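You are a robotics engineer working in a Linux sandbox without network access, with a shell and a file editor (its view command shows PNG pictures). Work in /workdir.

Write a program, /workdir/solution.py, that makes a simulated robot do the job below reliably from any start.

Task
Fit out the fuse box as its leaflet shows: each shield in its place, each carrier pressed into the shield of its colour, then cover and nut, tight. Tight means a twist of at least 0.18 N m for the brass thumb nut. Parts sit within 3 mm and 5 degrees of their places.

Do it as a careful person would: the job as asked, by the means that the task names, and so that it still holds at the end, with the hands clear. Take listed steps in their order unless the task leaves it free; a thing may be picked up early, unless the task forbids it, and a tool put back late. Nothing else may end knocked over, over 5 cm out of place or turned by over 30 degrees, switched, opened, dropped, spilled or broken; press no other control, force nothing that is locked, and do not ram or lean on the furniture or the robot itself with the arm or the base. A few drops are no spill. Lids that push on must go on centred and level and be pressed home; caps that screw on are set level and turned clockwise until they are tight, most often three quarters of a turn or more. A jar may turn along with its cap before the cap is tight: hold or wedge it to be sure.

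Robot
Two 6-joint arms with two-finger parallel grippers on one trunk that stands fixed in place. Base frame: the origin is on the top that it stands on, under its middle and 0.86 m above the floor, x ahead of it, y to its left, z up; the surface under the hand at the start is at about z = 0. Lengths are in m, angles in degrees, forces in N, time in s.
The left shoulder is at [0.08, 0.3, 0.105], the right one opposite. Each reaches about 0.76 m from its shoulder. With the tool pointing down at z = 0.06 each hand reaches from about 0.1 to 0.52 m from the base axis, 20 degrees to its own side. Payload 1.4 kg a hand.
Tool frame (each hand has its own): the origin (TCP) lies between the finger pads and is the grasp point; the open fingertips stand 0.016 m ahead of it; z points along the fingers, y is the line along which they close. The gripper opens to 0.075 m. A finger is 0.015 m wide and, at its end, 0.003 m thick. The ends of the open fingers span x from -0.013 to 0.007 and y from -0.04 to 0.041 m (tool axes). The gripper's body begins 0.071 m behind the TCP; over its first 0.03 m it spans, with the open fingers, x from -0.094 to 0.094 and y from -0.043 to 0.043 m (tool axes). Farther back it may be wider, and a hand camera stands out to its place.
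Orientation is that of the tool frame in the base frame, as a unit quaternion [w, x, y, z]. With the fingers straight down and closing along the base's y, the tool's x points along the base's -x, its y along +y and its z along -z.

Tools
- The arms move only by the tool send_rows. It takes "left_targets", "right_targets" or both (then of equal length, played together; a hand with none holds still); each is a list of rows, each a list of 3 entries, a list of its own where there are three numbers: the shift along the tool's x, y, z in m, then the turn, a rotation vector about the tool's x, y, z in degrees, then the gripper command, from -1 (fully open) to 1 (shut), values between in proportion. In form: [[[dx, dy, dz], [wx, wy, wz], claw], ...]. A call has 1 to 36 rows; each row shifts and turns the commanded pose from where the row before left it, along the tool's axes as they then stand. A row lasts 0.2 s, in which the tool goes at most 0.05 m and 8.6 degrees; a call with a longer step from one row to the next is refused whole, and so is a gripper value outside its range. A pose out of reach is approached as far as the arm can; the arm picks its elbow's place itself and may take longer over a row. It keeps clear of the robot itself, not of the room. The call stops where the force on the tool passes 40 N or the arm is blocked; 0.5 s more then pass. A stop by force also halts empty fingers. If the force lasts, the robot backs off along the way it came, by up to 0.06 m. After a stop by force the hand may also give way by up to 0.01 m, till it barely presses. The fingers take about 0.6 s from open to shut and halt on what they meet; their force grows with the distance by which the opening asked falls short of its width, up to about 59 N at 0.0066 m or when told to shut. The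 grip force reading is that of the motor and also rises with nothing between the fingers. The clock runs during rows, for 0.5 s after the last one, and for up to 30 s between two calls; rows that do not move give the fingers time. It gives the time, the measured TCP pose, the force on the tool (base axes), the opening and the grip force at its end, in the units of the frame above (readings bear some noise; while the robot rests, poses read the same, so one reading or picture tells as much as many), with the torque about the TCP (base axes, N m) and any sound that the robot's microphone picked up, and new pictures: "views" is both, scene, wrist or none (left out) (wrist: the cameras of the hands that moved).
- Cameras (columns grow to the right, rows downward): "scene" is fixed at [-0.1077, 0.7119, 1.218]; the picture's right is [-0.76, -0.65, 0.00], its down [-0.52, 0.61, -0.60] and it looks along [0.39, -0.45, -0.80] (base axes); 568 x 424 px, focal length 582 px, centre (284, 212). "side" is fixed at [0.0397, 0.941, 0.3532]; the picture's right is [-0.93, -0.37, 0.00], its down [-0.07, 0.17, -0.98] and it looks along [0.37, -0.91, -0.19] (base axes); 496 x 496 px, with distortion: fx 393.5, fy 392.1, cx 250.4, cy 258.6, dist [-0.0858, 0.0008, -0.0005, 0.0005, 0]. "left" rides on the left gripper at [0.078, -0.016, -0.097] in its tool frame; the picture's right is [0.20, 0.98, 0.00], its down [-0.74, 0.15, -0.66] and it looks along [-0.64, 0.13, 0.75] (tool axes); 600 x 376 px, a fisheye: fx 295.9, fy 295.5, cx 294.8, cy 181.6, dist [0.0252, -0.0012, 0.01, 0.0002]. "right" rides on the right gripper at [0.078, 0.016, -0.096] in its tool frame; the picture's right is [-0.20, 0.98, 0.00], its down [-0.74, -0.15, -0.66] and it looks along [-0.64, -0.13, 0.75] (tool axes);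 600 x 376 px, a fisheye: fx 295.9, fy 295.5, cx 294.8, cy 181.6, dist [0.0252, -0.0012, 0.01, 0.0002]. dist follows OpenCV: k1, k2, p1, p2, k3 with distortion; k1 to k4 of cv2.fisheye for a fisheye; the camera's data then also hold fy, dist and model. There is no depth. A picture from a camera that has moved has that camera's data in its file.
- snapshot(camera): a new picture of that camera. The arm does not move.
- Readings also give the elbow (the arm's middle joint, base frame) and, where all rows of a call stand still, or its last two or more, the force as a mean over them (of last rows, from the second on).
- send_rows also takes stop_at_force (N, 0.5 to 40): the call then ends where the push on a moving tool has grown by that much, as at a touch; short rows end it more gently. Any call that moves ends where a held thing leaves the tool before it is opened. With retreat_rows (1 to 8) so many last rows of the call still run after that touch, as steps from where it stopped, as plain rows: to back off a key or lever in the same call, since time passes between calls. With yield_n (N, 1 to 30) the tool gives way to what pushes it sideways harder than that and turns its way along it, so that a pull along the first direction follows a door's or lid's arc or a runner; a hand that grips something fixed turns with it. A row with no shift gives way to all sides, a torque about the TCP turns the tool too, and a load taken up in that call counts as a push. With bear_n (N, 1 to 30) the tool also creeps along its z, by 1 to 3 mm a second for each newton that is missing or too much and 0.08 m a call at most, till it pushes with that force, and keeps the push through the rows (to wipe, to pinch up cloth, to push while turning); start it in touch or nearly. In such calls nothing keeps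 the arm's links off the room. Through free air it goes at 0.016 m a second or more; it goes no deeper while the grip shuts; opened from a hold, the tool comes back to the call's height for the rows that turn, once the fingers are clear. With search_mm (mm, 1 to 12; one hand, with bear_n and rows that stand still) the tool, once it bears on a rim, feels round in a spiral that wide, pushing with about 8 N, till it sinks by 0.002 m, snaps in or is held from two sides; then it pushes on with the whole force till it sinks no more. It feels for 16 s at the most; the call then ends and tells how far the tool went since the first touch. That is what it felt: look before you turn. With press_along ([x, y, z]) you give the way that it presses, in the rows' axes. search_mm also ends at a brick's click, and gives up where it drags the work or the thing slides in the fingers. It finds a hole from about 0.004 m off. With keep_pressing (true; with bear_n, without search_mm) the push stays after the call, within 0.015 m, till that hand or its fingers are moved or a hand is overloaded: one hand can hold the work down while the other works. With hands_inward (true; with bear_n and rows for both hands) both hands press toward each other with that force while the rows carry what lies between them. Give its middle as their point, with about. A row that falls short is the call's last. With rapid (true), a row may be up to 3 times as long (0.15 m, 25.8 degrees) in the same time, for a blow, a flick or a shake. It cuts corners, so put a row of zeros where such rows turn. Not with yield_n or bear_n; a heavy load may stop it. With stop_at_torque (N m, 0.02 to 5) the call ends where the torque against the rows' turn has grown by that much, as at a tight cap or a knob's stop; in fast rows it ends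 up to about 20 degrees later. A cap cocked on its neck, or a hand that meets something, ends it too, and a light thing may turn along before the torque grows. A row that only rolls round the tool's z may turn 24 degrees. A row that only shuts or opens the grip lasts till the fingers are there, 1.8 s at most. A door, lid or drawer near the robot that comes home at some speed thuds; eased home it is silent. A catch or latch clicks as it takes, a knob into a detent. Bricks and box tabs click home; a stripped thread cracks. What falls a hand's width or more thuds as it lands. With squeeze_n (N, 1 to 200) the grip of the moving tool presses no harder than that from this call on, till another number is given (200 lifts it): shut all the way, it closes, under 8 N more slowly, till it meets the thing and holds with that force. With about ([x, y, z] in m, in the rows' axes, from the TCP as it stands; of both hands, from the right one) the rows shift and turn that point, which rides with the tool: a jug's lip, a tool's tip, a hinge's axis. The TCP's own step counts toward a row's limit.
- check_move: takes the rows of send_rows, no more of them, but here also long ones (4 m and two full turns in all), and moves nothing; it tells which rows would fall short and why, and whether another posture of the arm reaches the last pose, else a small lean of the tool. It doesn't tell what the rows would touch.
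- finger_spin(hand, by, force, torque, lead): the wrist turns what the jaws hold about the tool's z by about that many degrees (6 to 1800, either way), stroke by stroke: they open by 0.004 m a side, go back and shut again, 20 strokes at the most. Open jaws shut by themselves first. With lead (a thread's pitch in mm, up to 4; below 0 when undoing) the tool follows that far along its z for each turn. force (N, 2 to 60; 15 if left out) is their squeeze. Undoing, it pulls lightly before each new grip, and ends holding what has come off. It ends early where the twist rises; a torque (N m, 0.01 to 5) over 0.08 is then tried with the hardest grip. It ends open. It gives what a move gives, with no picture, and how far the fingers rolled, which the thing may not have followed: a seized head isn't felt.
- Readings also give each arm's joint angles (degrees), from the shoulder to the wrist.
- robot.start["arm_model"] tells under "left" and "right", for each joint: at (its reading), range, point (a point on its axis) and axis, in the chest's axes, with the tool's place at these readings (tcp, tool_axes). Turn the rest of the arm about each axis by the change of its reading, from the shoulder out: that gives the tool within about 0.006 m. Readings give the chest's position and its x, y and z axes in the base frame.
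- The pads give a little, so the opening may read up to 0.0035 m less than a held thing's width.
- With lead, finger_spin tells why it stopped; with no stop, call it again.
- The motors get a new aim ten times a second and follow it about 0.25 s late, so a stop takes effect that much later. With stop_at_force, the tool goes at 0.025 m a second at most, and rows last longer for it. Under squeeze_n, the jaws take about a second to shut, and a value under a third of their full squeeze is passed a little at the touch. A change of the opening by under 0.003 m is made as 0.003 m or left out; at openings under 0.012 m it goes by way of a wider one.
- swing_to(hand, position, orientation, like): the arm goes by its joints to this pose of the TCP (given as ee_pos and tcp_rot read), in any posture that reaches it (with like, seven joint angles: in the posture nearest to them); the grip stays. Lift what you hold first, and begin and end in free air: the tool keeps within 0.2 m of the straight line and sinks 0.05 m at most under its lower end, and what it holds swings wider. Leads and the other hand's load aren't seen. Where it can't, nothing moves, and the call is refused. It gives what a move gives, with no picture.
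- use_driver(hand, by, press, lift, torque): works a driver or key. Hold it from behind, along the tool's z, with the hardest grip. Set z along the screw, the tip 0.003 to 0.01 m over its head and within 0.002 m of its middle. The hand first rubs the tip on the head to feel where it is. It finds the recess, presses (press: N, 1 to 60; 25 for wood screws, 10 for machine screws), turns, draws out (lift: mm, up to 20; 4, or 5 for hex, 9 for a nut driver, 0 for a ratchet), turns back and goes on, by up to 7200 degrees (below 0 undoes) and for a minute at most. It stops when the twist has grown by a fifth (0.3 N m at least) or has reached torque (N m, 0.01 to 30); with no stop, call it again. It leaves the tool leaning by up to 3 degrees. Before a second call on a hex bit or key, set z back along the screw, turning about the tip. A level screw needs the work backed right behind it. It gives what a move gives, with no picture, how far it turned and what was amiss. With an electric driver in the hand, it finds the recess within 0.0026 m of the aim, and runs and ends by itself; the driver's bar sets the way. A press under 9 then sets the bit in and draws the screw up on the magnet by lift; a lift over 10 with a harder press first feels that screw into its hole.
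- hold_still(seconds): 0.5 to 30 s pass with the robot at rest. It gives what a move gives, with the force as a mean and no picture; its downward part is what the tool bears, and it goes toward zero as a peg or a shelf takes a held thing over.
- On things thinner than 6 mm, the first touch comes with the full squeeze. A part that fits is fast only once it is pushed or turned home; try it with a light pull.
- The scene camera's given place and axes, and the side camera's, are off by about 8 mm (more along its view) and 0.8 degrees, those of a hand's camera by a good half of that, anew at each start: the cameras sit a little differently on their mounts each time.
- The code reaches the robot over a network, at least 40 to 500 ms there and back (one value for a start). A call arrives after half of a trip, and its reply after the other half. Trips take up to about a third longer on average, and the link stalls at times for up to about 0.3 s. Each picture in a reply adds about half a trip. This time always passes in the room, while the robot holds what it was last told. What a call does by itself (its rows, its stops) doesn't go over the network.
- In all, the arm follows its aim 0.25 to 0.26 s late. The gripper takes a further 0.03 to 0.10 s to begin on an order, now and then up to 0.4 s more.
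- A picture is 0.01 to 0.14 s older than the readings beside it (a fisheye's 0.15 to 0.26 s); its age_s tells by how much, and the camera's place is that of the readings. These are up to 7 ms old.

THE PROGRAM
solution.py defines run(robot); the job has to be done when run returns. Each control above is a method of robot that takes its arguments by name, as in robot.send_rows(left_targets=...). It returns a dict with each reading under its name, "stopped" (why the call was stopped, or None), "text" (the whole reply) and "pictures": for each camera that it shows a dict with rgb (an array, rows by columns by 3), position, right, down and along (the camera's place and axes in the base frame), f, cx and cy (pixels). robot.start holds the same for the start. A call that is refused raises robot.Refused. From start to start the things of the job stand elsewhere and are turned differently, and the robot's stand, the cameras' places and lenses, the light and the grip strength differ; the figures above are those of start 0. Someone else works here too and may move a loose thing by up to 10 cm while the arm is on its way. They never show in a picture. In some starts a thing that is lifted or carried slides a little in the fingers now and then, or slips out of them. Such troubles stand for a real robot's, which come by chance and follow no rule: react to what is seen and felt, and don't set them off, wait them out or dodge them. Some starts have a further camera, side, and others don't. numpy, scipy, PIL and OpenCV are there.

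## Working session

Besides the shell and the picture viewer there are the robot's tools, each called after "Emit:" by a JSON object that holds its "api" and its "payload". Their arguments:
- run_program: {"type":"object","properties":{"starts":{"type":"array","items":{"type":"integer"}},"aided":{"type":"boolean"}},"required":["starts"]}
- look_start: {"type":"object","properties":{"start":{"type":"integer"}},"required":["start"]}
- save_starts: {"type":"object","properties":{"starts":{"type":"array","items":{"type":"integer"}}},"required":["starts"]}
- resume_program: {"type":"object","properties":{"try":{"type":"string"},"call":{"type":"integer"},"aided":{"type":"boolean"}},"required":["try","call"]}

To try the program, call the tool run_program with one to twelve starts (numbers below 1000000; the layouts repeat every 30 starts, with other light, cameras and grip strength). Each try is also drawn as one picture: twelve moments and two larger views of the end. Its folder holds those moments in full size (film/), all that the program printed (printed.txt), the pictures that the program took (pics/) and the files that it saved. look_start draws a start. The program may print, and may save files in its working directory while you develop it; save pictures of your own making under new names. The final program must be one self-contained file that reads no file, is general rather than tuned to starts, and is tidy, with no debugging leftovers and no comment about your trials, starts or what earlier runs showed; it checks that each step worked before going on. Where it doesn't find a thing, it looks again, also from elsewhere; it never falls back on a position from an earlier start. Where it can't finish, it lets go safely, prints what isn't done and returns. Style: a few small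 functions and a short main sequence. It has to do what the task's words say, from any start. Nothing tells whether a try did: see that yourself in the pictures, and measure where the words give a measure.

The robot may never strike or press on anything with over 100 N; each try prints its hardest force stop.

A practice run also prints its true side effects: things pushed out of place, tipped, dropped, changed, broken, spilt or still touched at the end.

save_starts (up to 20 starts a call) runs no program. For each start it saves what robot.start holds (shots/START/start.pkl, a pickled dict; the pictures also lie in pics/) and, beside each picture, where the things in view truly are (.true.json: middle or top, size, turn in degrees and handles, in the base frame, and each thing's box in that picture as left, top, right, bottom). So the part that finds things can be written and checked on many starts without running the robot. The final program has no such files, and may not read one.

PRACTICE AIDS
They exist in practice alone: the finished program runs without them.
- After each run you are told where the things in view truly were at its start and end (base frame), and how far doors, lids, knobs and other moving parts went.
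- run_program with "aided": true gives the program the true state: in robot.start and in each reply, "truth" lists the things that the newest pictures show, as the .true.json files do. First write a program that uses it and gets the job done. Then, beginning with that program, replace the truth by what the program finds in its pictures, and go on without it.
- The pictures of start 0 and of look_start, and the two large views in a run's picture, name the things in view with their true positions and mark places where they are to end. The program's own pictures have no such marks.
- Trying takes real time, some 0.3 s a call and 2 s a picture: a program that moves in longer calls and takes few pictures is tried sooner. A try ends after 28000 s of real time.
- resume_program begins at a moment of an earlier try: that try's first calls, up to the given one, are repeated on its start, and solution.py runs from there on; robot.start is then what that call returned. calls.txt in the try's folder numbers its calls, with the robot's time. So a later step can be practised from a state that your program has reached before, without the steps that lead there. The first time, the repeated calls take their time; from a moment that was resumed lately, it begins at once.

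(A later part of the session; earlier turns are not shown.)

```bash
cd /workdir/runs; for s in 227 228 229 230 231 233 234 235 236 237 238; do echo == $s; awk '/state cover/{f=1} f' 034_start$s/notes.txt | grep -E ' rel | set | pull |AMISS|DROP|width' | cut -c1-170; done
```

```text
== 227
[552]    width 23.9
[574]    width 24.2
[577] DROP nut left [290.5 200.8 126.5]
[578] AMISS the nut is no longer in the left hand
[591]    width 24.6
[595]    rel [ 0.9  0.4 23.7 -0.9  1.   0.4] TRUE [ 0.6 -0.4 23.5  8.   0. ]
[598]    rel [-0.6 -1.9 15.5 -0.1  0.2 -0.2] TRUE [-1.8 -3.1 16.5  8.   1. ]
[603]    set [ 0.4  0.7  6.8  0.5 -0.2 -0.2] [-0.4 -0.5  0.5]
[605]    pull 2.1864058731162004 [ -0.8   0.8 -14.2]
[710] AMISS the fingers did not close well on the nut
== 228
[531]    width 24.3
[534] DROP nut right [ 199.8 -201.1  119.2]
[535] AMISS the nut is no longer in the right hand
[546]    width 24.3
[568]    width 24.0
[572]    rel [ 3.  -0.4 24.9  0.5  0.5  0.2] TRUE [ 0.1 -0.2 27.5  0.   1. ]
[575]    rel [-2.  -0.3 15.4 -0.2  0.3  0.1] TRUE [-3.1 -0.8 17.5  0.   1. ]
[580]    set [-0.8 -0.1  5.6  0.2 -0.1 -0.2] [-1.5 -0.1  0.6]
[582]    pull 7.3831164795071516 [-0.3 -0.3 -1.4]
[582] AMISS the thread has not taken the nut
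[586]    rel [ 2.2 -2.1 25.2 -0.4  0.5 -0.5] TRUE [-1.2 -2.1 26.5  0.   6. ]
[589]    rel [-0.2 -0.1 16.  -0.1  0.5  0.2] TRUE [-2.9  0.2 16.5  1.   6. ]
[594]    set [-0.6  0.6  5.7  0.5  0.  -0.1] [ 0.1  0.6 -0.1]
[596]    pull 6.5888516083763875 [-0.2 -0.2 -0.4]
[596] AMISS the thread has not taken the nut
[600]    rel [ 0.5 -0.2 25.3 -0.3  0.1 -0.3] TRUE [-2.9  0.2 26.5  0.   5. ]
[603]    rel [-0.7 -0.  16.   0.  -0.1  0.1] TRUE [-3.9  0.4 17.5  0.   4. ]
[608]    set [-0.7 -0.4  5.8  0.1  0.3  0.1] [ 0.8 -0.1  2.7]
[610]    pull 7.290352989427134 [ 0.1 -0.7 -1.6]
[610] AMISS the thread has not taken the nut
[614]    rel [ 0.8 -0.7 25.5 -0.4 -0.1 -0.1] TRUE [-2.1 -0.9 26.5  0.   4. ]
[617]    rel [ 0.1 -0.  14.5 -0.3  1.   0.1] TRUE [-3.9  0.4 16.5  0.   4. ]
[622]    set [-0.3  0.1  4.8  0.3  0.  -0.1] [0.2 0.5 0. ]
[624]    pull 7.791534688520102 [-0.6 -0.3 -1.2]
[624] AMISS the thread has not taken the nut
[628]    rel [-0.5 -0.5 25.4 -0.2  0.4 -0.4] TRUE [-5.  -0.5 27.5  0.   3. ]
[631]    rel [-0.7  0.6 15.5 -0.1  0.9 -0.1] TRUE [-4.9  0.5 17.5  0.   3. ]
[636]    set [ 0.1  0.2  4.7  0.2  0.1 -0.1] [-0.7 -0.6  1.2]
[638]    pull 7.3962215760696495 [-0.1  0.1 -1.2]
[638] AMISS the thread has not taken the nut
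== 229
[568]    width 24.0
[590]    width 24.2
[594]    rel [-0.  -3.7 23.7  0.3  0.2  0.2] TRUE [ 0.2 -3.4 25.5  2.   0. ]
[597]    rel [ 0.8 -0.1 17.1  0.3 -0.2 -0.3] TRUE [ 0.7  0.6 18.5  1.   1. ]
[602]    set [ 0.  -0.7  5.2 -0.4 -0.   0. ] [-1.2 -0.2  0.1]
[604]    pull 2.350256562653101 [  0.6   3.2 -16.7]
== 230
[526]    width 24.0
[527] AMISS the nut is no longer in the right hand
[538]    width 24.0
[541] DROP nut right [209.1  -9.2 120.9]
[542] AMISS the nut is no longer in the right hand
[554]    width 24.4
[558]    rel [ 3.3 -3.4 24.9  0.7 -0.2  0.3] TRUE [ 3.3 -3.1 25.5  4.   0. ]
[561]    rel [ 0.3  0.4 16.3 -0.   0.1 -0.2] TRUE [ 0.   0.6 17.5  3.   1. ]
[566]    set [ 0.3 -0.5  6.1 -0.1 -0.5  0.2] [1.  0.1 0.1]
[568]    pull 1.516134985614542 [ -0.6   0.8 -16.2]
[634] AMISS the nut is not where it should be
[662] AMISS the nut is not where it should be
[738] AMISS the nut is not where it should be
[747] AMISS the left arm was stopped on its way
== 231
[533]    width 23.9
[555]    width 24.2
[559]    rel [-1.  -0.7 29.1  0.8 -0.6 -0.1] TRUE [ 0.7 -0.1 27.5 -0.   2. ]
[562]    rel [-1.1 -0.9 15.4 -0.5 -0.2  0.1] TRUE [ 0.7 -0.1 13.5 -0.   2. ]
[567]    set [0.3 0.5 9.5 0.1 0.1 0.1] [-0.5  0.5  0.8]
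[569]    pull 5.039581055545668 [ 0.7 -0.4 -0.5]
[569] AMISS the thread has not taken the nut
[573]    rel [-0.3 -0.5 26.1 -0.3 -4.9 -0.8] TRUE [ 2.  -1.9 22.5 -2.   7. ]
[576]    rel [ 0.6  1.1 15.2 -0.4 -0.2  0.3] TRUE [ 3.7  0.4 12.5 -1.   3. ]
[581]    set [-1.1  0.2 10.3  0.2  0.3  0.2] [0.  0.  1.4]
[583]    pull 3.2956307158141698 [-0.3  0.1 -1.4]
[583] AMISS the thread has not taken the nut
[587]    rel [-0.7  0.7 24.7 -0.5  1.  -0.4] TRUE [ 0.7 -0.1 22.5 -1.   0. ]
[590]    rel [-1.1  0.2 16.1  0.   0.1 -0.2] TRUE [ 1.9 -0.9 13.5 -0.   1. ]
[595]    set [-0.3  0.3  9.8  0.6  0.1  0.3] [ 0.7 -0.3  1.4]
[597]    pull 4.491341602688578 [ 1.2 -0.4 -2.1]
[597] AMISS the thread has not taken the nut
[601]    rel [ 1.8 -1.8 23.8  0.6  0.8 -0.4] TRUE [ 1.9 -0.9 23.5 -1.   0. ]
[604]    rel [ 0.1  0.8 15.3  0.2 -0.3  0.3] TRUE [ 0.3  1.9 14.5 -0.   1. ]
[609]    set [ 0.4 -0.3  6.6 -0.3 -0.  -0.2] [ 0.9 -0.7  1. ]
[611]    pull 2.0969119697109875 [  0.3   2.6 -14.5]
== 233
[514]    width 23.9
[517] DROP nut right [218.2 -11.2 116.4]
[518] AMISS the nut is no longer in the right hand
[530]    width 24.5
[534]    rel [ 3.  -1.3 26.4  0.1 -0.   0.1] TRUE [ 0.7 -1.3 27.5 -8.   1. ]
[537]    rel [-0.9 -1.2 15.2 -0.4  0.   0.1] TRUE [-2.2 -1.6 16.5 -8.   1. ]
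[542]    set [-0.2 -0.1  6.   0.4 -0.4 -0.1] [-0.8  0.3  0. ]
[544]    pull 7.174556649329503 [-0.7  0.6 -0.5]
[544] AMISS the thread has not taken the nut
[548]    rel [ 0.2 -1.3 25.2  0.3  0.1 -0.7] TRUE [-2.2 -1.6 26.5 -9.   1. ]
[551]    rel [-1.3  0.7 16.4 -0.4 -0.2  0.4] TRUE [-3.5  0.3 17.5 -8.   1. ]
[556]    set [ 1.9  0.1  6.5 -0.  -0.1 -0.2] [-0.6  1.5 -0.1]
[558]    pull 2.531401308608281 [  0.4   2.4 -15.7]
[660] AMISS the nut is not where it should be
== 234
[534]    width 24.4
[556]    width 24.2
[560]    rel [ 0.  -0.6 25.1 -0.   0.2  0.2] TRUE [-0.8 -0.4 25.5 -2.   0. ]
[563]    rel [ 0.9 -0.2 16.3 -0.3 -0.2 -0.1] TRUE [ 0.2  0.6 16.5 -3.   1. ]
[568]    set [ 0.4 -0.5  6.3 -0.4 -0.2 -0.1] [-1.4 -0.2 -0.5]
[570]    pull 1.515574813484477 [ -1.1   3.3 -15.5]
== 235
[516]    width 24.0
[523] DROP nut right [202.1  -2.1  35.2]
[539]    width 23.8
[543]    rel [ 0.9 -1.6 24.8  0.6  0.1 -0. ] TRUE [ 6.5 -1.1 18.5  1.   1. ]
[546]    rel [ 6.7 -0.6  9.3 -0.2  0.2 -0.1] TRUE [ 6.7 -0.1  9.5  1.   1. ]
[551]    set [ 0.2 -0.2  6.1 -0.  -0.5 -0.1] [ 0.1 -0.3  1. ]
[553] AMISS the nut is no longer in the left hand
[564]    width 24.3
[568]    rel [14.1  2.2 20.1  1.1 -1.8 -5.2] TRUE [  0.3  -1.2  22.5 -40.    1. ]
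[571]    rel [ 3.6  4.3 15.6 -1.1  6.  -5.6] TRUE [  0.7  -0.1  17.5 -40.    2. ]
[576]    set [-0.5  1.2  4.8  0.4  0.   0.3] [ 1.2  1.8 -5.8]
[578]    pull 5.0197349473752695 [ -1.3   1.  -19.1]
== 236
[540]    width 24.1
[562]    width 24.1
[566]    rel [ 1.7 -0.1 25.8  0.7  0.2 -0.1] TRUE [ 0.  -0.4 26.5  0.   0. ]
[569]    rel [-2.2  0.  15.2 -0.4  0.1 -0.1] TRUE [-3.  -0.4 15.5  0.   1. ]
[571] DROP nut left [205.9 192.2 110.1]
[572] AMISS the nut is no longer in the left hand
[583]    width 24.9
[587]    rel [ 1.   0.1 26.1 -0.2  0.1 -0.2] TRUE [-2.  -0.4 26.5 60.   0. ]
[590]    rel [-0.8 -0.  15.9 -0.2  0.  -0. ] TRUE [-3.  -0.4 16.5 60.   0. ]
[595]    set [-0.5 -0.6  7.2  0.4 -0.1  0.3] [ 0.5 -0.6  0.2]
[597]    pull 2.9384942817955277 [ -1.4   0.4 -17.6]
== 237
[533]    width 23.8
[555]    width 24.1
[559]    rel [ 1.8  1.1 23.8  0.7 -0.1  0.4] TRUE [ 1.8  0.6 23.5  3.   1. ]
[562]    rel [-1.2 -1.4 16.6  0.   0.  -0.1] TRUE [-1.2 -1.4 16.5  2.   0. ]
[567]    set [-0.  -0.1  6.6 -0.4  0.   0. ] [ 2.1 -2.1  1.7]
[568] DROP nut left [280.5 195.9 106.8]
[570]    pull 6.497942396178729 [ 1.3 -0.2 -1.9]
[570] AMISS the thread has not taken the nut
[574]    rel [ 1.2 -2.  25.6 -0.1  0.2 -0.2] TRUE [ 0.8 -2.4 26.5 11.   0. ]
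[577]    rel [-1.6  0.2 15.8 -0.1 -0.2  0.4] TRUE [-1.2 -0.4 16.5 12.   0. ]
[582]    set [ 1.  -0.   6.2 -0.1 -0.1 -0.1] [0.7 0.9 0.7]
[584]    pull 2.2273103956711395 [ -0.5   1.4 -15.8]
== 238
[506]    width 24.1
[528]    width 24.1
[532]    rel [-1.5  0.7 24.6  0.1  0.1  0.6] TRUE [-0.7  0.6 25.5  1.   0. ]
[535]    rel [ 0.  -0.1 16.9  0.  -0.3  0. ] TRUE [ 0.4 -0.3 17.5 -0.   0. ]
[540]    set [ 0.6 -1.   7.5 -0.3 -0.1 -0.3] [ 0.2 -0.4  0.7]
[542]    pull 6.097324234095325 [ 0.3  0.2 -0.9]
[542] AMISS the thread has not taken the nut
[546]    rel [-0.3  0.3 26.5 -0.5 -0.4 -0.7] TRUE [ 0.5 -1.2 24.5  1.   6. ]
[549]    rel [-1.8  0.5 16.8 -0.1 -1.8  0.2] TRUE [ 1.5 -1.1 13.5  1.   6. ]
[554]    set [-0.5  0.   9.7  0.4  0.4  0. ] [-0.8  0.8  0.4]
[556]    pull 4.2750457145123875 [-1.8  0.2 -1.1]
[556] AMISS the thread has not taken the nut
[560]    rel [ 1.4 -0.2 27.  -0.5 -0.4 -0.4] TRUE [ 4.6 -1.8 23.5  1.   4. ]
[563]    rel [ 0.3 -0.1 15.8 -0.  -0.6  0.3] TRUE [ 3.5 -0.9 12.5  1.   3. ]
[568]    set [-1.2  0.5 10.2  0.1  0.1  0.2] [ 0.4 -0.5  0.3]
[570]    pull 1.878956788758586 [  1.1   2.4 -13.6]
```

```bash
cd /workdir/runs; awk '/state cover/{f=1} f' 034_start228/notes.txt | sed -n '/^\[55[0-9]/,/^\[604/p' | cut -c1-150; cat ../dev/crop.py
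```

```text
[550]     held nut 0.73  [ 0.2  0.1  2.6 -0.   0.7  0. ]
[551]       gap [-0.6  0.9  0.2]
[552]       gap [-0.4  0.8 -0.6]
[553]       gap [1.1 0.3 0.1]
[554]       gap [ 0.3 -0.  -0.3]
[558] take nut left tilt 0 [213.1  -6.8   3.8]
[561]     nut 0.93 38 [-0.2  1.9  0.5 -0.   0.  -0. ]
[562]       gap [-0.8 -0.3 -1.1]
[563]       gap [ 0.2 -0.6 -0.2]
[564]     nut 0.64 38 [ 0.6  0.2 -0.4 -0.  -0.  -0. ]
[565]       gap [ 0.3 -0.5 -0. ]
[566]       gap [ 0.3 -0.2 -0.6]
[567]       gap [0.7 0.2 2. ]
[568]    width 24.0
[572]     held nut 0.69  [ 0.6  0.1  0.7 -0.   0.6 -0. ]
[572]     base 0.83 145 [-0.7  0.4  0.6  0.1  0.2 -0.2]
[572]    rel [ 3.  -0.4 24.9  0.5  0.5  0.2] TRUE [ 0.1 -0.2 27.5  0.   1. ]
[573]       gap [-0.1 -0.9 -0.4]
[574]       gap [ 0.1 -0.5  0.7]
[575]     held nut 0.73  [-0.2  0.1  0.3 -0.   0.3  0. ]
[575]     base 0.88 126 [ 1.   0.  -0.3 -0.1  0.2  0. ]
[575]    rel [-2.  -0.3 15.4 -0.2  0.3  0.1] TRUE [-3.1 -0.8 17.5  0.   1. ]
[576]       gap [ 0.5 -0.6 -0.6]
[577]       gap [-0.1 -0.4 -0.4]
[578]       gap [ 0.3 -0.1 -0.1]
[580]    set [-0.8 -0.1  5.6  0.2 -0.1 -0.2] [-1.5 -0.1  0.6]
[582]    pull 7.3831164795071516 [-0.3 -0.3 -1.4]
[582] AMISS the thread has not taken the nut
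[586]     held nut 0.74  [ 0.2 -0.  -0.3 -0.   0.7  0. ]
[586]     base 0.83 144 [-1.8  0.6  0.1  0.4 -0.1  0.2]
[586]    rel [ 2.2 -2.1 25.2 -0.4  0.5 -0.5] TRUE [-1.2 -2.1 26.5  0.   6. ]
[587]       gap [-0.  -0.1 -0.2]
[588]       gap [ 0.1  0.  -0. ]
[589]     held nut 0.72  [-0.2  0.   0.2 -0.   0.4 -0. ]
[589]     base 0.88 129 [-0.1 -0.1 -0.3 -0.   0.  -0.1]
[589]    rel [-0.2 -0.1 16.  -0.1  0.5  0.2] TRUE [-2.9  0.2 16.5  1.   6. ]
[590]       gap [-0.5 -0.8 -0. ]
[591]       gap [-0.6 -0.4 -0.5]
[592]       gap [-0.4 -0.5  0.2]
[594]    set [-0.6  0.6  5.7  0.5  0.  -0.1] [ 0.1  0.6 -0.1]
[596]    pull 6.5888516083763875 [-0.2 -0.2 -0.4]
[596] AMISS the thread has not taken the nut
[600]     held nut 0.77  [ 0.1 -0.1 -0.1  0.   0.2 -0. ]
[600]     base 0.79 144 [-0.3  0.2  0.2 -0.  -0.   0. ]
[600]    rel [ 0.5 -0.2 25.3 -0.3  0.1 -0.3] TRUE [-2.9  0.2 26.5  0.   5. ]
[601]       gap [ 0.7 -0.3  0.2]
[602]       gap [ 0.1 -0.5 -0.3]
[603]     held nut 0.74  [-0.1 -0.   0.2  0.   0.1 -0. ]
[603]     base 0.87 128 [ 0.1  0.1  0.   0.1 -0.1  0. ]
[603]    rel [-0.7 -0.  16.   0.  -0.1  0.1] TRUE [-3.9  0.4 17.5  0.   4. ]
[604]       gap [-0.   0.3  0.5]
# crop.py cols x0 y0 w h scale run:call ...
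import cv2,numpy as np,sys,glob
c,x,y,w,h=map(int,sys.argv[1:6]);s=float(sys.argv[6]);ims=[]
for a in sys.argv[7:]:
    r,ks=a.split(':');r=glob.glob('/workdir/runs/'+r.replace('_','_start'))[0]
    for k in ks.split(','):
        g=sorted(glob.glob(f'{r}/v*.jpg'),key=lambda f:abs(int(f.split('/v')[-1][:-4])-int(k)))[0]
        im=cv2.resize(cv2.imread(g)[y:y+h,x:x+w],None,fx=s,fy=s,interpolation=cv2.INTER_AREA);cv2.putText(im,g.split('start')[-1][:-4],(3,15),0,.5,(0,0,255),1);ims.append(im)
while len(ims)%c: ims.append(0*ims[0])
cv2.imwrite('/workdir/dev/t.png',np.vstack([np.hstack(ims[i:i+c]) for i in range(0,len(ims),c)]))
```

```bash
cd /workdir/dev; python crop.py 2 250 100 700 600 1.1 034_228:572,575,628,631
```

```text
(no output)
```

View /workdir/dev/t.png

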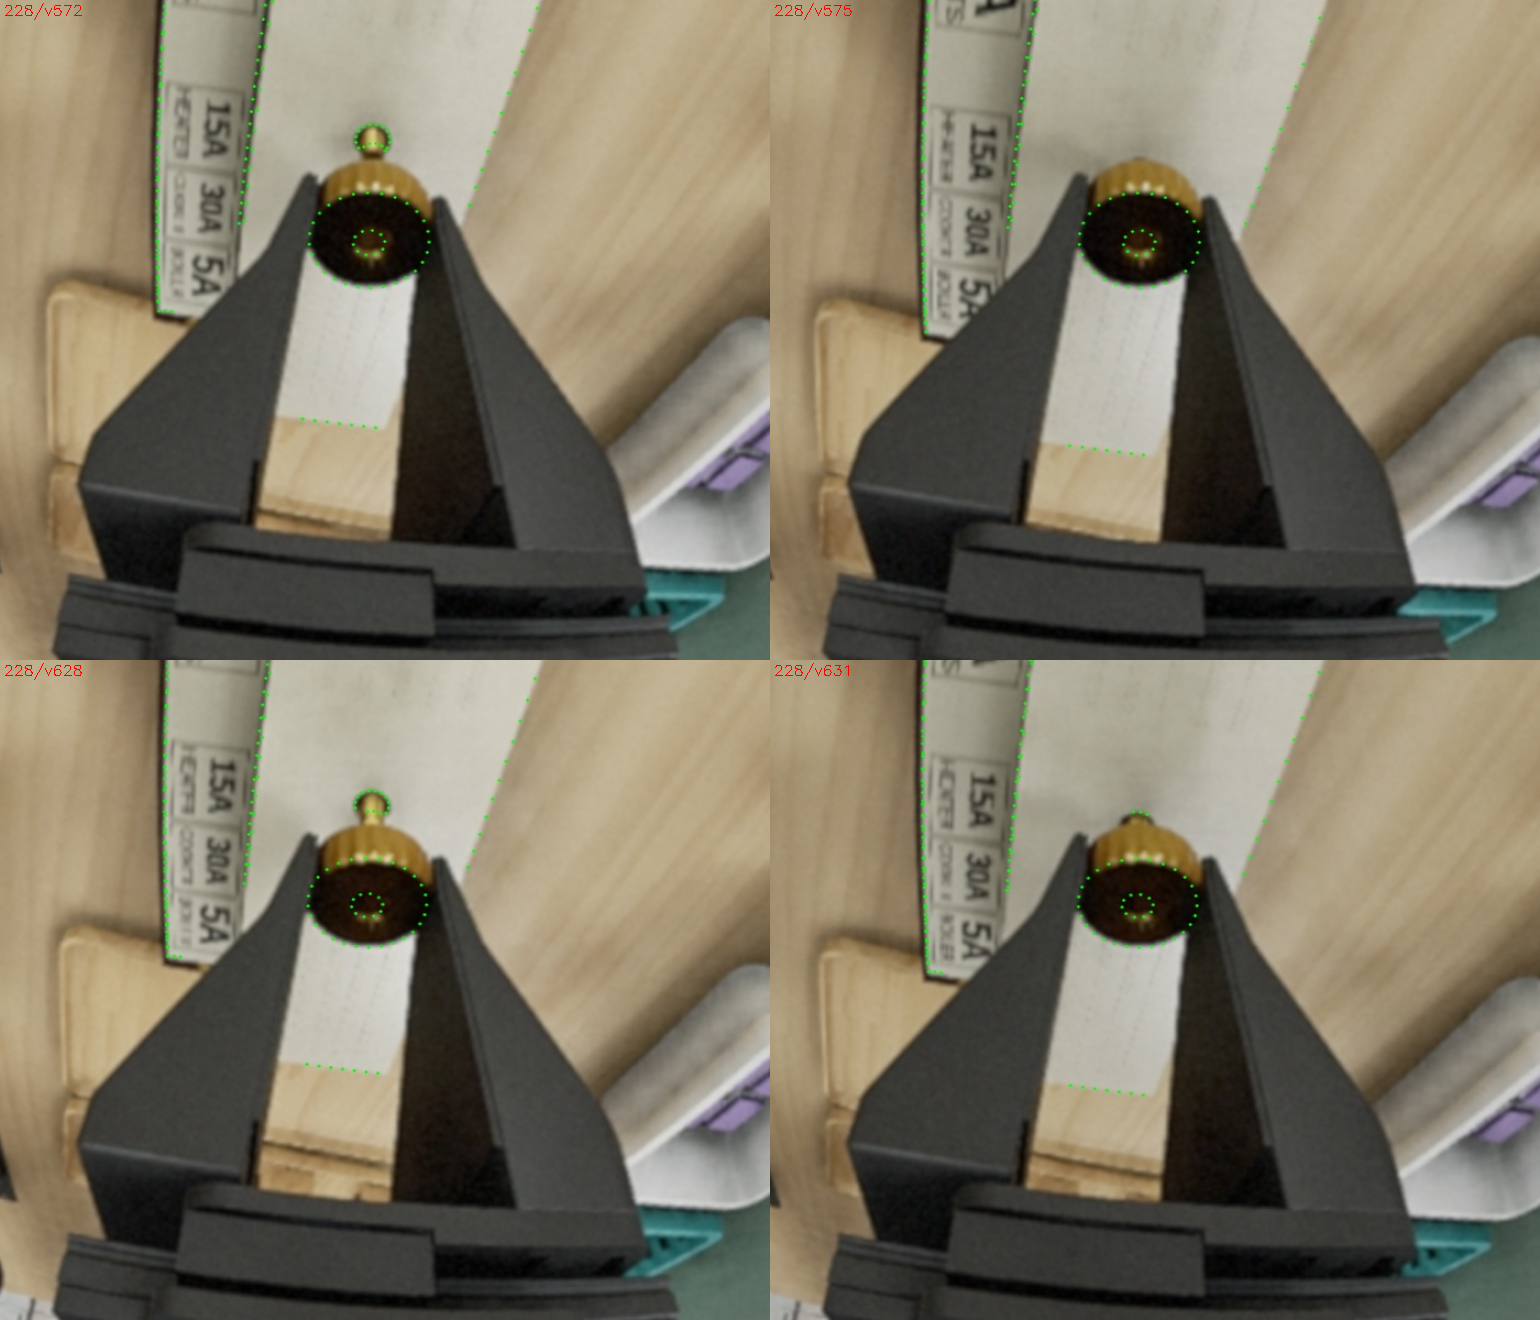

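```bash
cd /workdir/runs; for s in 227 228 230 231 233 234 237 238; do echo == $s; grep -E ' rel | down |AMISS|take |held' 034_start$s/notes.txt | grep -B3 -A6 'carrier is caught' | grep -vE 'held|take|AMISS' | sed 's/\[\]$//' | awk '{ $1=$1; print }' | cut -c1-110; done
```

```text
== 227
[217] rel [-0.9 -0.7 21.6 0. 0. 0.3] TRUE [-1.7 -0.7 21. 0. 2. ]
[220] down [-2.1 -2.8 9.7 -0. 0.4 -0.5] [ 1.3 -1.6 24.4]
[224] rel [-0.8 -0.2 30.6 -0.1 0.2 -0.3] TRUE [-1.7 -0.7 30. 0. 1. ]
[227] rel [-0.5 0. 21.4 0.2 -0. 0.2] TRUE [-1.6 0.3 21. 0. 2. ]
[230] down [ 1.4 -1.4 3.8 -0.1 -0.3 -0.2] [ 1.5 -1.5 6. ]
--
[251] rel [ 0.5 0.8 17.7 -0.1 0.2 0.1] TRUE [ 1.4 0.3 17. 0. 1. ]
[254] down [ 1. -0.6 10.3 0.4 0.8 0.1] [-0.1 0. 10. ]
[258] rel [ 1.3 -0. 26.9 -0.2 -0.4 0. ] TRUE [ 2.2 -0.8 27. 0. 1. ]
[261] rel [ 0.5 0.5 19.6 -0.1 -0.3 -0. ] TRUE [ 1.4 0.3 20. 0. 1. ]
[264] down [-0.1 0.6 5. 0.1 0.3 -0.1] [-0.3 0.9 -0.2]
--
[357] rel [-0.3 1.2 18.5 0.4 -0.4 -0.4] TRUE [ 1.5 1.3 19. -1. 0. ]
[360] down [ 0.5 -0.1 10.3 0.5 0.7 -0.2] [ 0.5 0. 10. ]
[364] rel [ 1.9 0.1 29. -0.3 -0.2 -0. ] TRUE [ 2.4 0.2 29. 0. 0. ]
[367] rel [ 0. -1.9 19.8 -0.3 -0.4 0.2] TRUE [ 1.1 -1.7 20. 0. 0. ]
[370] down [ 0.6 0.5 1.9 0.1 0. -0.1] [0.4 1.6 0.2]
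--
[463] rel [ 0.3 -0. 19.9 -0. -0.4 -0.5] TRUE [ 1.2 -0.7 20. 0. 1. ]
[466] down [ 0.6 -0.1 10.5 0.4 0.5 0.1] [ 0. -0.8 10.2]
[470] rel [ 1.9 -0.1 32.9 0.1 0.1 0.1] TRUE [ 3.2 -0.9 33. 0. 1. ]
[473] rel [ 0.6 0.7 20. -0.1 0.1 0.3] TRUE [ 1.2 -0.7 20. 0. 1. ]
[476] down [-0.8 1.1 4.6 0.3 0.5 0. ] [2.5 2. 4.2]
== 228
[337] rel [ 0.7 0.1 19.1 0.3 0.1 0. ] TRUE [ 1.3 0.2 19. 0. 0. ]
[340] down [ 0.6 -1.3 9.8 0.4 0.4 -0. ] [ 1.4 1. 12.6]
[344] rel [ 1.3 -0.2 28.1 -0.2 -0.3 -0.2] TRUE [ 2.3 0. 28. 0. 0. ]
[347] rel [ 1.1 -0.3 19.3 0.1 -0. -0.1] TRUE [ 2.3 0. 20. 0. 0. ]
[350] down [ 0.1 -0.9 9.6 0.2 0.4 -0.1] [ 1.3 0. 12.9]
[354] rel [ 1.9 -1.1 29. -0.4 -0.4 -0.2] TRUE [ 2.3 0. 29. 0. 1. ]
[357] rel [ 0.3 -0.4 19.5 -0.1 0.1 -0.2] TRUE [ 1.3 0.2 20. 0. 0. ]
[360] down [ 0.1 -0.6 2.1 0. 0. 0.1] [1.9 3. 0.5]
== 230
[214] rel [-0. -0.4 18.8 0.3 0.1 -0. ] TRUE [ 0.4 -0.9 19. -1. 1. ]
[217] down [ 2.1 0.2 9.4 0.3 0.3 -0.3] [ 0.2 0.2 14.6]
[221] rel [-0.8 -0.2 28. 0.1 -0.5 -0.1] TRUE [-0.6 -1. 28. -1. 1. ]
[224] rel [-0.2 -0.4 19.4 0.1 -0. -0.1] TRUE [ 1.4 -0.9 20. -0. 1. ]
[227] down [-1.9 -0.7 3.1 0.2 0.4 0.1] [-1.4 -2.5 -2.8]
== 231
[347] rel [ 0.9 0.7 18.6 0. -0. 0.2] TRUE [ 1.1 -0. 18. -0. 1. ]
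[350] down [-0.6 0.2 10.3 0.1 0.5 -0. ] [ 0.7 0.1 15.7]
[354] rel [ 0.4 1. 29.5 -0.1 -0.6 -0.6] TRUE [ 0.9 1. 29. -1. 0. ]
[357] rel [ 0.2 1. 22.1 0.1 0.1 -0. ] TRUE [ 0.9 1. 22. -0. 1. ]
[360] down [-0.2 -0.2 2.6 0. -0.1 0.1] [0.5 0.6 0.9]
== 233
[385] rel [ 1.4 -2.5 19.1 -0. -0.2 0.2] TRUE [ 1.5 -3.6 19. -1. 0. ]
[388] down [ 1.4 -0.8 10.2 0.3 0.7 -0. ] [ 0.4 0.6 14.4]
[392] rel [ 3. 0.5 28. -0. -0.3 -0.3] TRUE [ 3.2 -0.4 28. -1. 0. ]
[395] rel [ 0.5 0.6 21.6 -0. -0.1 -0.1] TRUE [ 1.2 -0.6 22. -1. 0. ]
[398] down [ 0.1 -1.1 3. 0.1 0.2 0.1] [ 2.3 2.4 -0.4]
== 234
[414] rel [-0.3 -0.5 20.6 0. 0.2 -0. ] TRUE [-0.8 -0.9 20. -0. 0. ]
[417] down [ 0.5 0. 10.4 0.4 -0.4 -0.4] [-0.4 -2.8 21.2]
[421] rel [-1.3 -1.9 29.7 0. 0.3 -0.5] TRUE [-1.8 -1.9 29. -0. 1. ]
[424] rel [ 1.4 0.9 20.4 -0. -0. 0.1] TRUE [ 0.2 0.1 19. -0. 1. ]
[427] down [ 0.5 -0.3 5. -0. -0.1 0.1] [-0.5 -0.3 5.7]
== 237
[194] rel [-0.1 -0.1 19.5 0.2 -0.6 -0.3] TRUE [-0.2 -0.8 19. 0. 1. ]
[197] down [ 1.2 0.2 10.4 0.5 0.6 -0.2] [ 0.8 -0.1 11.4]
[201] rel [ 0. -0.9 27.4 0.1 -0.6 0.1] TRUE [ 0.8 -0.8 28. 0. 0. ]
[204] rel [-0.9 -1.3 20.2 0.2 0.1 0. ] TRUE [-0.2 -1.8 20. 0. 1. ]
[207] down [ 1. -0.9 9.6 -0.2 0.6 -0.1] [-1. -1.4 10.1]
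[211] rel [ 2.6 -1.4 27.4 -0.2 -0.4 -0.2] TRUE [ 2.8 -1.7 28. 0. 0. ]
[214] rel [ 1.3 -0.7 18.5 0.1 -0.7 -0.3] TRUE [ 1.8 -0.8 19. 0. 0. ]
[217] down [-0.9 -1.2 4.8 0.2 0.1 0.2] [2.2 0.9 2.7]
== 238
[313] rel [ 1. 0.5 19.5 0. 0.1 -0.4] TRUE [ 0.6 0.6 19. -0. 1. ]
[316] down [-0.1 -2.7 8.6 -0.4 0.2 0.1] [-2.6 -4.4 24.3]
[320] rel [-0.4 -0.6 31.7 -0. 0. -0.1] TRUE [-0.3 -0.5 30. -0. 1. ]
[323] rel [ 0.9 0.9 19.6 0. 0.2 0.1] TRUE [ 0.6 0.6 19. -0. 1. ]
[326] down [-1.1 0.6 4.6 0.1 0.2 -0.1] [0.4 0.3 6. ]
```

```bash
cd /workdir/runs; awk '/state cover/{f=1} f' 034_start230/notes.txt | sed -n '/^\[568/,$p' | grep -v ' gap ' | cut -c1-170 | head -120
```

```text
[568]    pull 1.516134985614542 [ -0.6   0.8 -16.2]
[575]     nut 0.83 33 [ 3.9  1.8  0.  -0.   0.   0. ]
[578]     nut 0.74 38 [-0.3 -1.3 -0.  -0.   0.  -0. ]
[581]     nut 0.79 38 [-0.5 -1.6 -0.   0.   0.  -0. ]
[584]     nut 0.76 38 [-0.1 -0.8 -0.  -0.   0.  -0. ]
[584]    strokes [-45.  15.  75. 135.] [ 4.  -1.4  4.  -2.7  5.5 -3.6  6.1 -3.1]
[587]     nut 0.74 36 [-0.5 -0.6 -0.  -0.   0.   0. ]
[590]    stroke 5.5 0.32 [0.8 0. ] False [-0.12, 0.0, 0.06] [ 0.  -0.3  4.7] -44 None TRUE [ -0.2   0.6   5.5 140.    0. ]
[594]     nut 0.83 38 [-0.1  0.2 -0.  -0.   0.   0. ]
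[596]    stroke 5.0 0.32 [-0.1 -0.2] False [-0.25, -0.25, 0.03] [-0.3  1.   0.1] -44 None TRUE [ -0.2   0.6   5.5 -42.    0. ]
[600]     nut 0.80 36 [-0.5 -0.4 -0.  -0.   0.  -0. ]
[602]    stroke 4.5 0.32 [ 0.6 -0. ] False [-0.19, -0.28, 0.06] [0.1 0.5 0.5] -44 None TRUE [  0.8   0.7   4.5 137.    0. ]
[606]     nut 0.75 38 [ 0.8 -0.1  0.  -0.   0.   0. ]
[609]    stroke 4.0 0.32 [-0.5  0.6] False [0.04, -0.01, 0.05] [ 4.   0.3 -5.9] -45 None TRUE [ -0.5   0.6   4.5 -43.    0. ]
[613]     nut 0.86 38 [-0.1 -1.8 -0.   0.   0.   0. ]
[616]    stroke 3.5 0.32 [1.4 1.2] False [0.07, -0.07, 0.06] [ 4.1 -1.5 -6.9] -45 None TRUE [  0.7  -0.1   4.5 141.    1. ]
[620]     nut 0.50 34 [-1.6 -5.8 -0.   0.1 -0.  -0. ]
[623]    stroke 3.0 0.32 [5.2 2.9] False [0.01, -0.04, 0.02] [ 4.3 -0.3 -7.6] -45 None TRUE [ -0.2  -0.1   3.5 -35.    0. ]
[627]     nut 0.79 33 [-1.6 -6.2 -0.   0.   0.  -0. ]
[630]    stroke 2.5 0.32 [5.5 3.3] False [-0.01, -0.21, 0.07] [  4.   -0.9 -10.3] -45 None TRUE [  0.6  -0.4   4.5 152.    1. ]
[634]     nut 0.24 38 [-0.9 -1.8 -0.   0.   0.  -0. ]
[634] AMISS the nut is not where it should be
[636] find base [array([233.8, 164.2,  36.5])]
[643]     nut 0.90 35 [-2.4  1.   0.  -0.  -0.1 -0. ]
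[646]     nut 0.73 38 [-0.2 -0.3  0.  -0.  -0.  -0. ]
[649]     nut 0.84 38 [-0.7 -1.   0.   0.  -0.   0. ]
[652]     nut 0.57 38 [-0.4 -1.4 -0.  -0.   0.   0. ]
[652]    strokes [-45.  15.  75. 135.] [-1.   2.4 -1.1  2.  -0.4  1.1  0.9  1.8]
[655]     nut 0.65 38 [-0.9 -0.1 -0.  -0.   0.   0. ]
[658]    stroke 2.0 0.32 [ 0.8 -0.6] False [0.04, -0.01, 0.1] [ 2.2 -1.4 -9. ] -45 None TRUE [  0.4  -0.9   3.5 -14.    1. ]
[662]     nut 0.20 38 [-1.3  0.3 -0.   0.  -0.   0. ]
[662] AMISS the nut is not where it should be
[664] find base []
[666] find base []
[668] find base []
[670] find base []
[673] find base []
[676] find base []
[679] find base []
[682] find base []
[684] find base []
[686] find base []
[689] find base []
[691] find base []
[693] find base []
[695] find base []
[697] find base []
[699] find base []
[701] find base []
[704] find base []
[706] find base [array([237. , 153.5,  36.1])]
[713]     nut 0.78 38 [-1.6  0.8  0.   0.  -0.1  0. ]
[716]     nut 0.72 38 [-0.1 -0.1  0.  -0.  -0.   0. ]
[719]     nut 0.86 38 [-0.2 -0.6  0.   0.  -0.   0. ]
[722]     nut 0.75 38 [-0.4 -0.2  0.  -0.   0.   0. ]
[722]    strokes [-30.  25.  80. 135.] [-1.   1.6 -1.   1.4 -0.4  1.1 -0.   0.9]
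[725]     nut 0.76 38 [ 0.3  0.2 -0.  -0.   0.   0. ]
[727]    stroke 1.5 0.32 [-0.3  0. ] False [0.03, 0.0, 0.05] [ 3.7  0.4 -7.1] -30 None TRUE [  -0.3    0.     2.5 -163.     0. ]
[731]     nut 0.68 34 [ 0.2 -3.9 -0.   0.   0.   0. ]
[734]    stroke 1.1 0.32 [2.6 2.9] False [-0.1, -0.09, 0.05] [  2.9  -1.8 -12.5] -30 None TRUE [ 0.7 -0.7  2.5 49.   1. ]
[738]     nut 0.16 38 [-1.4 -1.8 -0.   0.  -0.  -0. ]
[738] AMISS the nut is not where it should be
[740] find base []
[742] find base []
[744] find base []
[746] find base []
[747] STOPPED left out of reach 75.0 [ 0.   0.1 -0.5]
[747] AMISS the left arm was stopped on its way
[749] find base []
[751] find base []
[753] find base []
[755] find base []
[758] find base []
[761] find base []
[764] find base []
[767] find base []
[769] find base []
[771] find base []
[774] find base []
[776] find base []
[778] find base []
[780] find base []
[782] find base []
[784] find base []
[786] find base []
[789] find base [array([235.3, 139.3,  36.8])]
[796]     nut 0.83 33 [ 0.3  1.9  0.  -0.  -0.  -0. ]
[799]     nut 0.82 37 [-1.1  0.2  0.   0.  -0.  -0. ]
[802]     nut 0.84 36 [-0.2 -0.3  0.   0.  -0.  -0. ]
[805]     nut 0.89 34 [-0.5 -0.7  0.   0.  -0.  -0. ]
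[805]    strokes [-15.  35.  85. 135.] [ 0.8  1.8 -0.2  1.3  0.1  1.   1.   1.2]
[808]     nut 0.86 34 [ 0.1 -0.1  0.   0.  -0.  -0. ]
[810]    stroke 0.7 0.32 [-0.   0.1] False [0.17, 0.15, 0.04] [ 1.2 -1.1  3.4] -14 None TRUE [ -0.    0.1   1.5 -97.    0. ]
[814]     nut 0.83 36 [ 0.2  0.3  0.   0.  -0.   0. ]
[816]    stroke 0.3 0.32 [-0.3 -0.1] False [-0.26, -0.36, 0.0] [0.5 1.7 0.7] -13 None TRUE [ -0.    0.1   0.5 115.    0. ]
[820]     nut 0.87 38 [ 0.4  0.1  0.   0.  -0.  -0. ]
[822] STOPPED left stopped in row 27 (left hand): the torque grew by the amount asked; the commanded pose is now the me 24.8 [-0.6  1.7 -0.5]
[822]    stroke 0.0 0.32 [-0.4  0.1] True [-0.11, -0.14, -0.06] [-0.6  1.7 -0.5] 10 None TRUE [ -0.    0.1   0.5 -10.    0. ]
[827]     nut 0.75 38 [-0.1 -0.5  0.   0.  -0.   0. ]
[829] STOPPED left stopped in row 3 (left hand): the torque grew by the amount asked; the commanded pose is now the mea 23.900000000000002 [ 0.9 -1.5  3.2]
[829]    stroke 0.0 0.29 [0.4 0.3] True [-0.05, 0.14, -0.17] [ 0.9 -1.5  3.2] 133 None TRUE [ -0.    0.1   0.5 -12.    0. ]
[833] RESULT ok nut 
```

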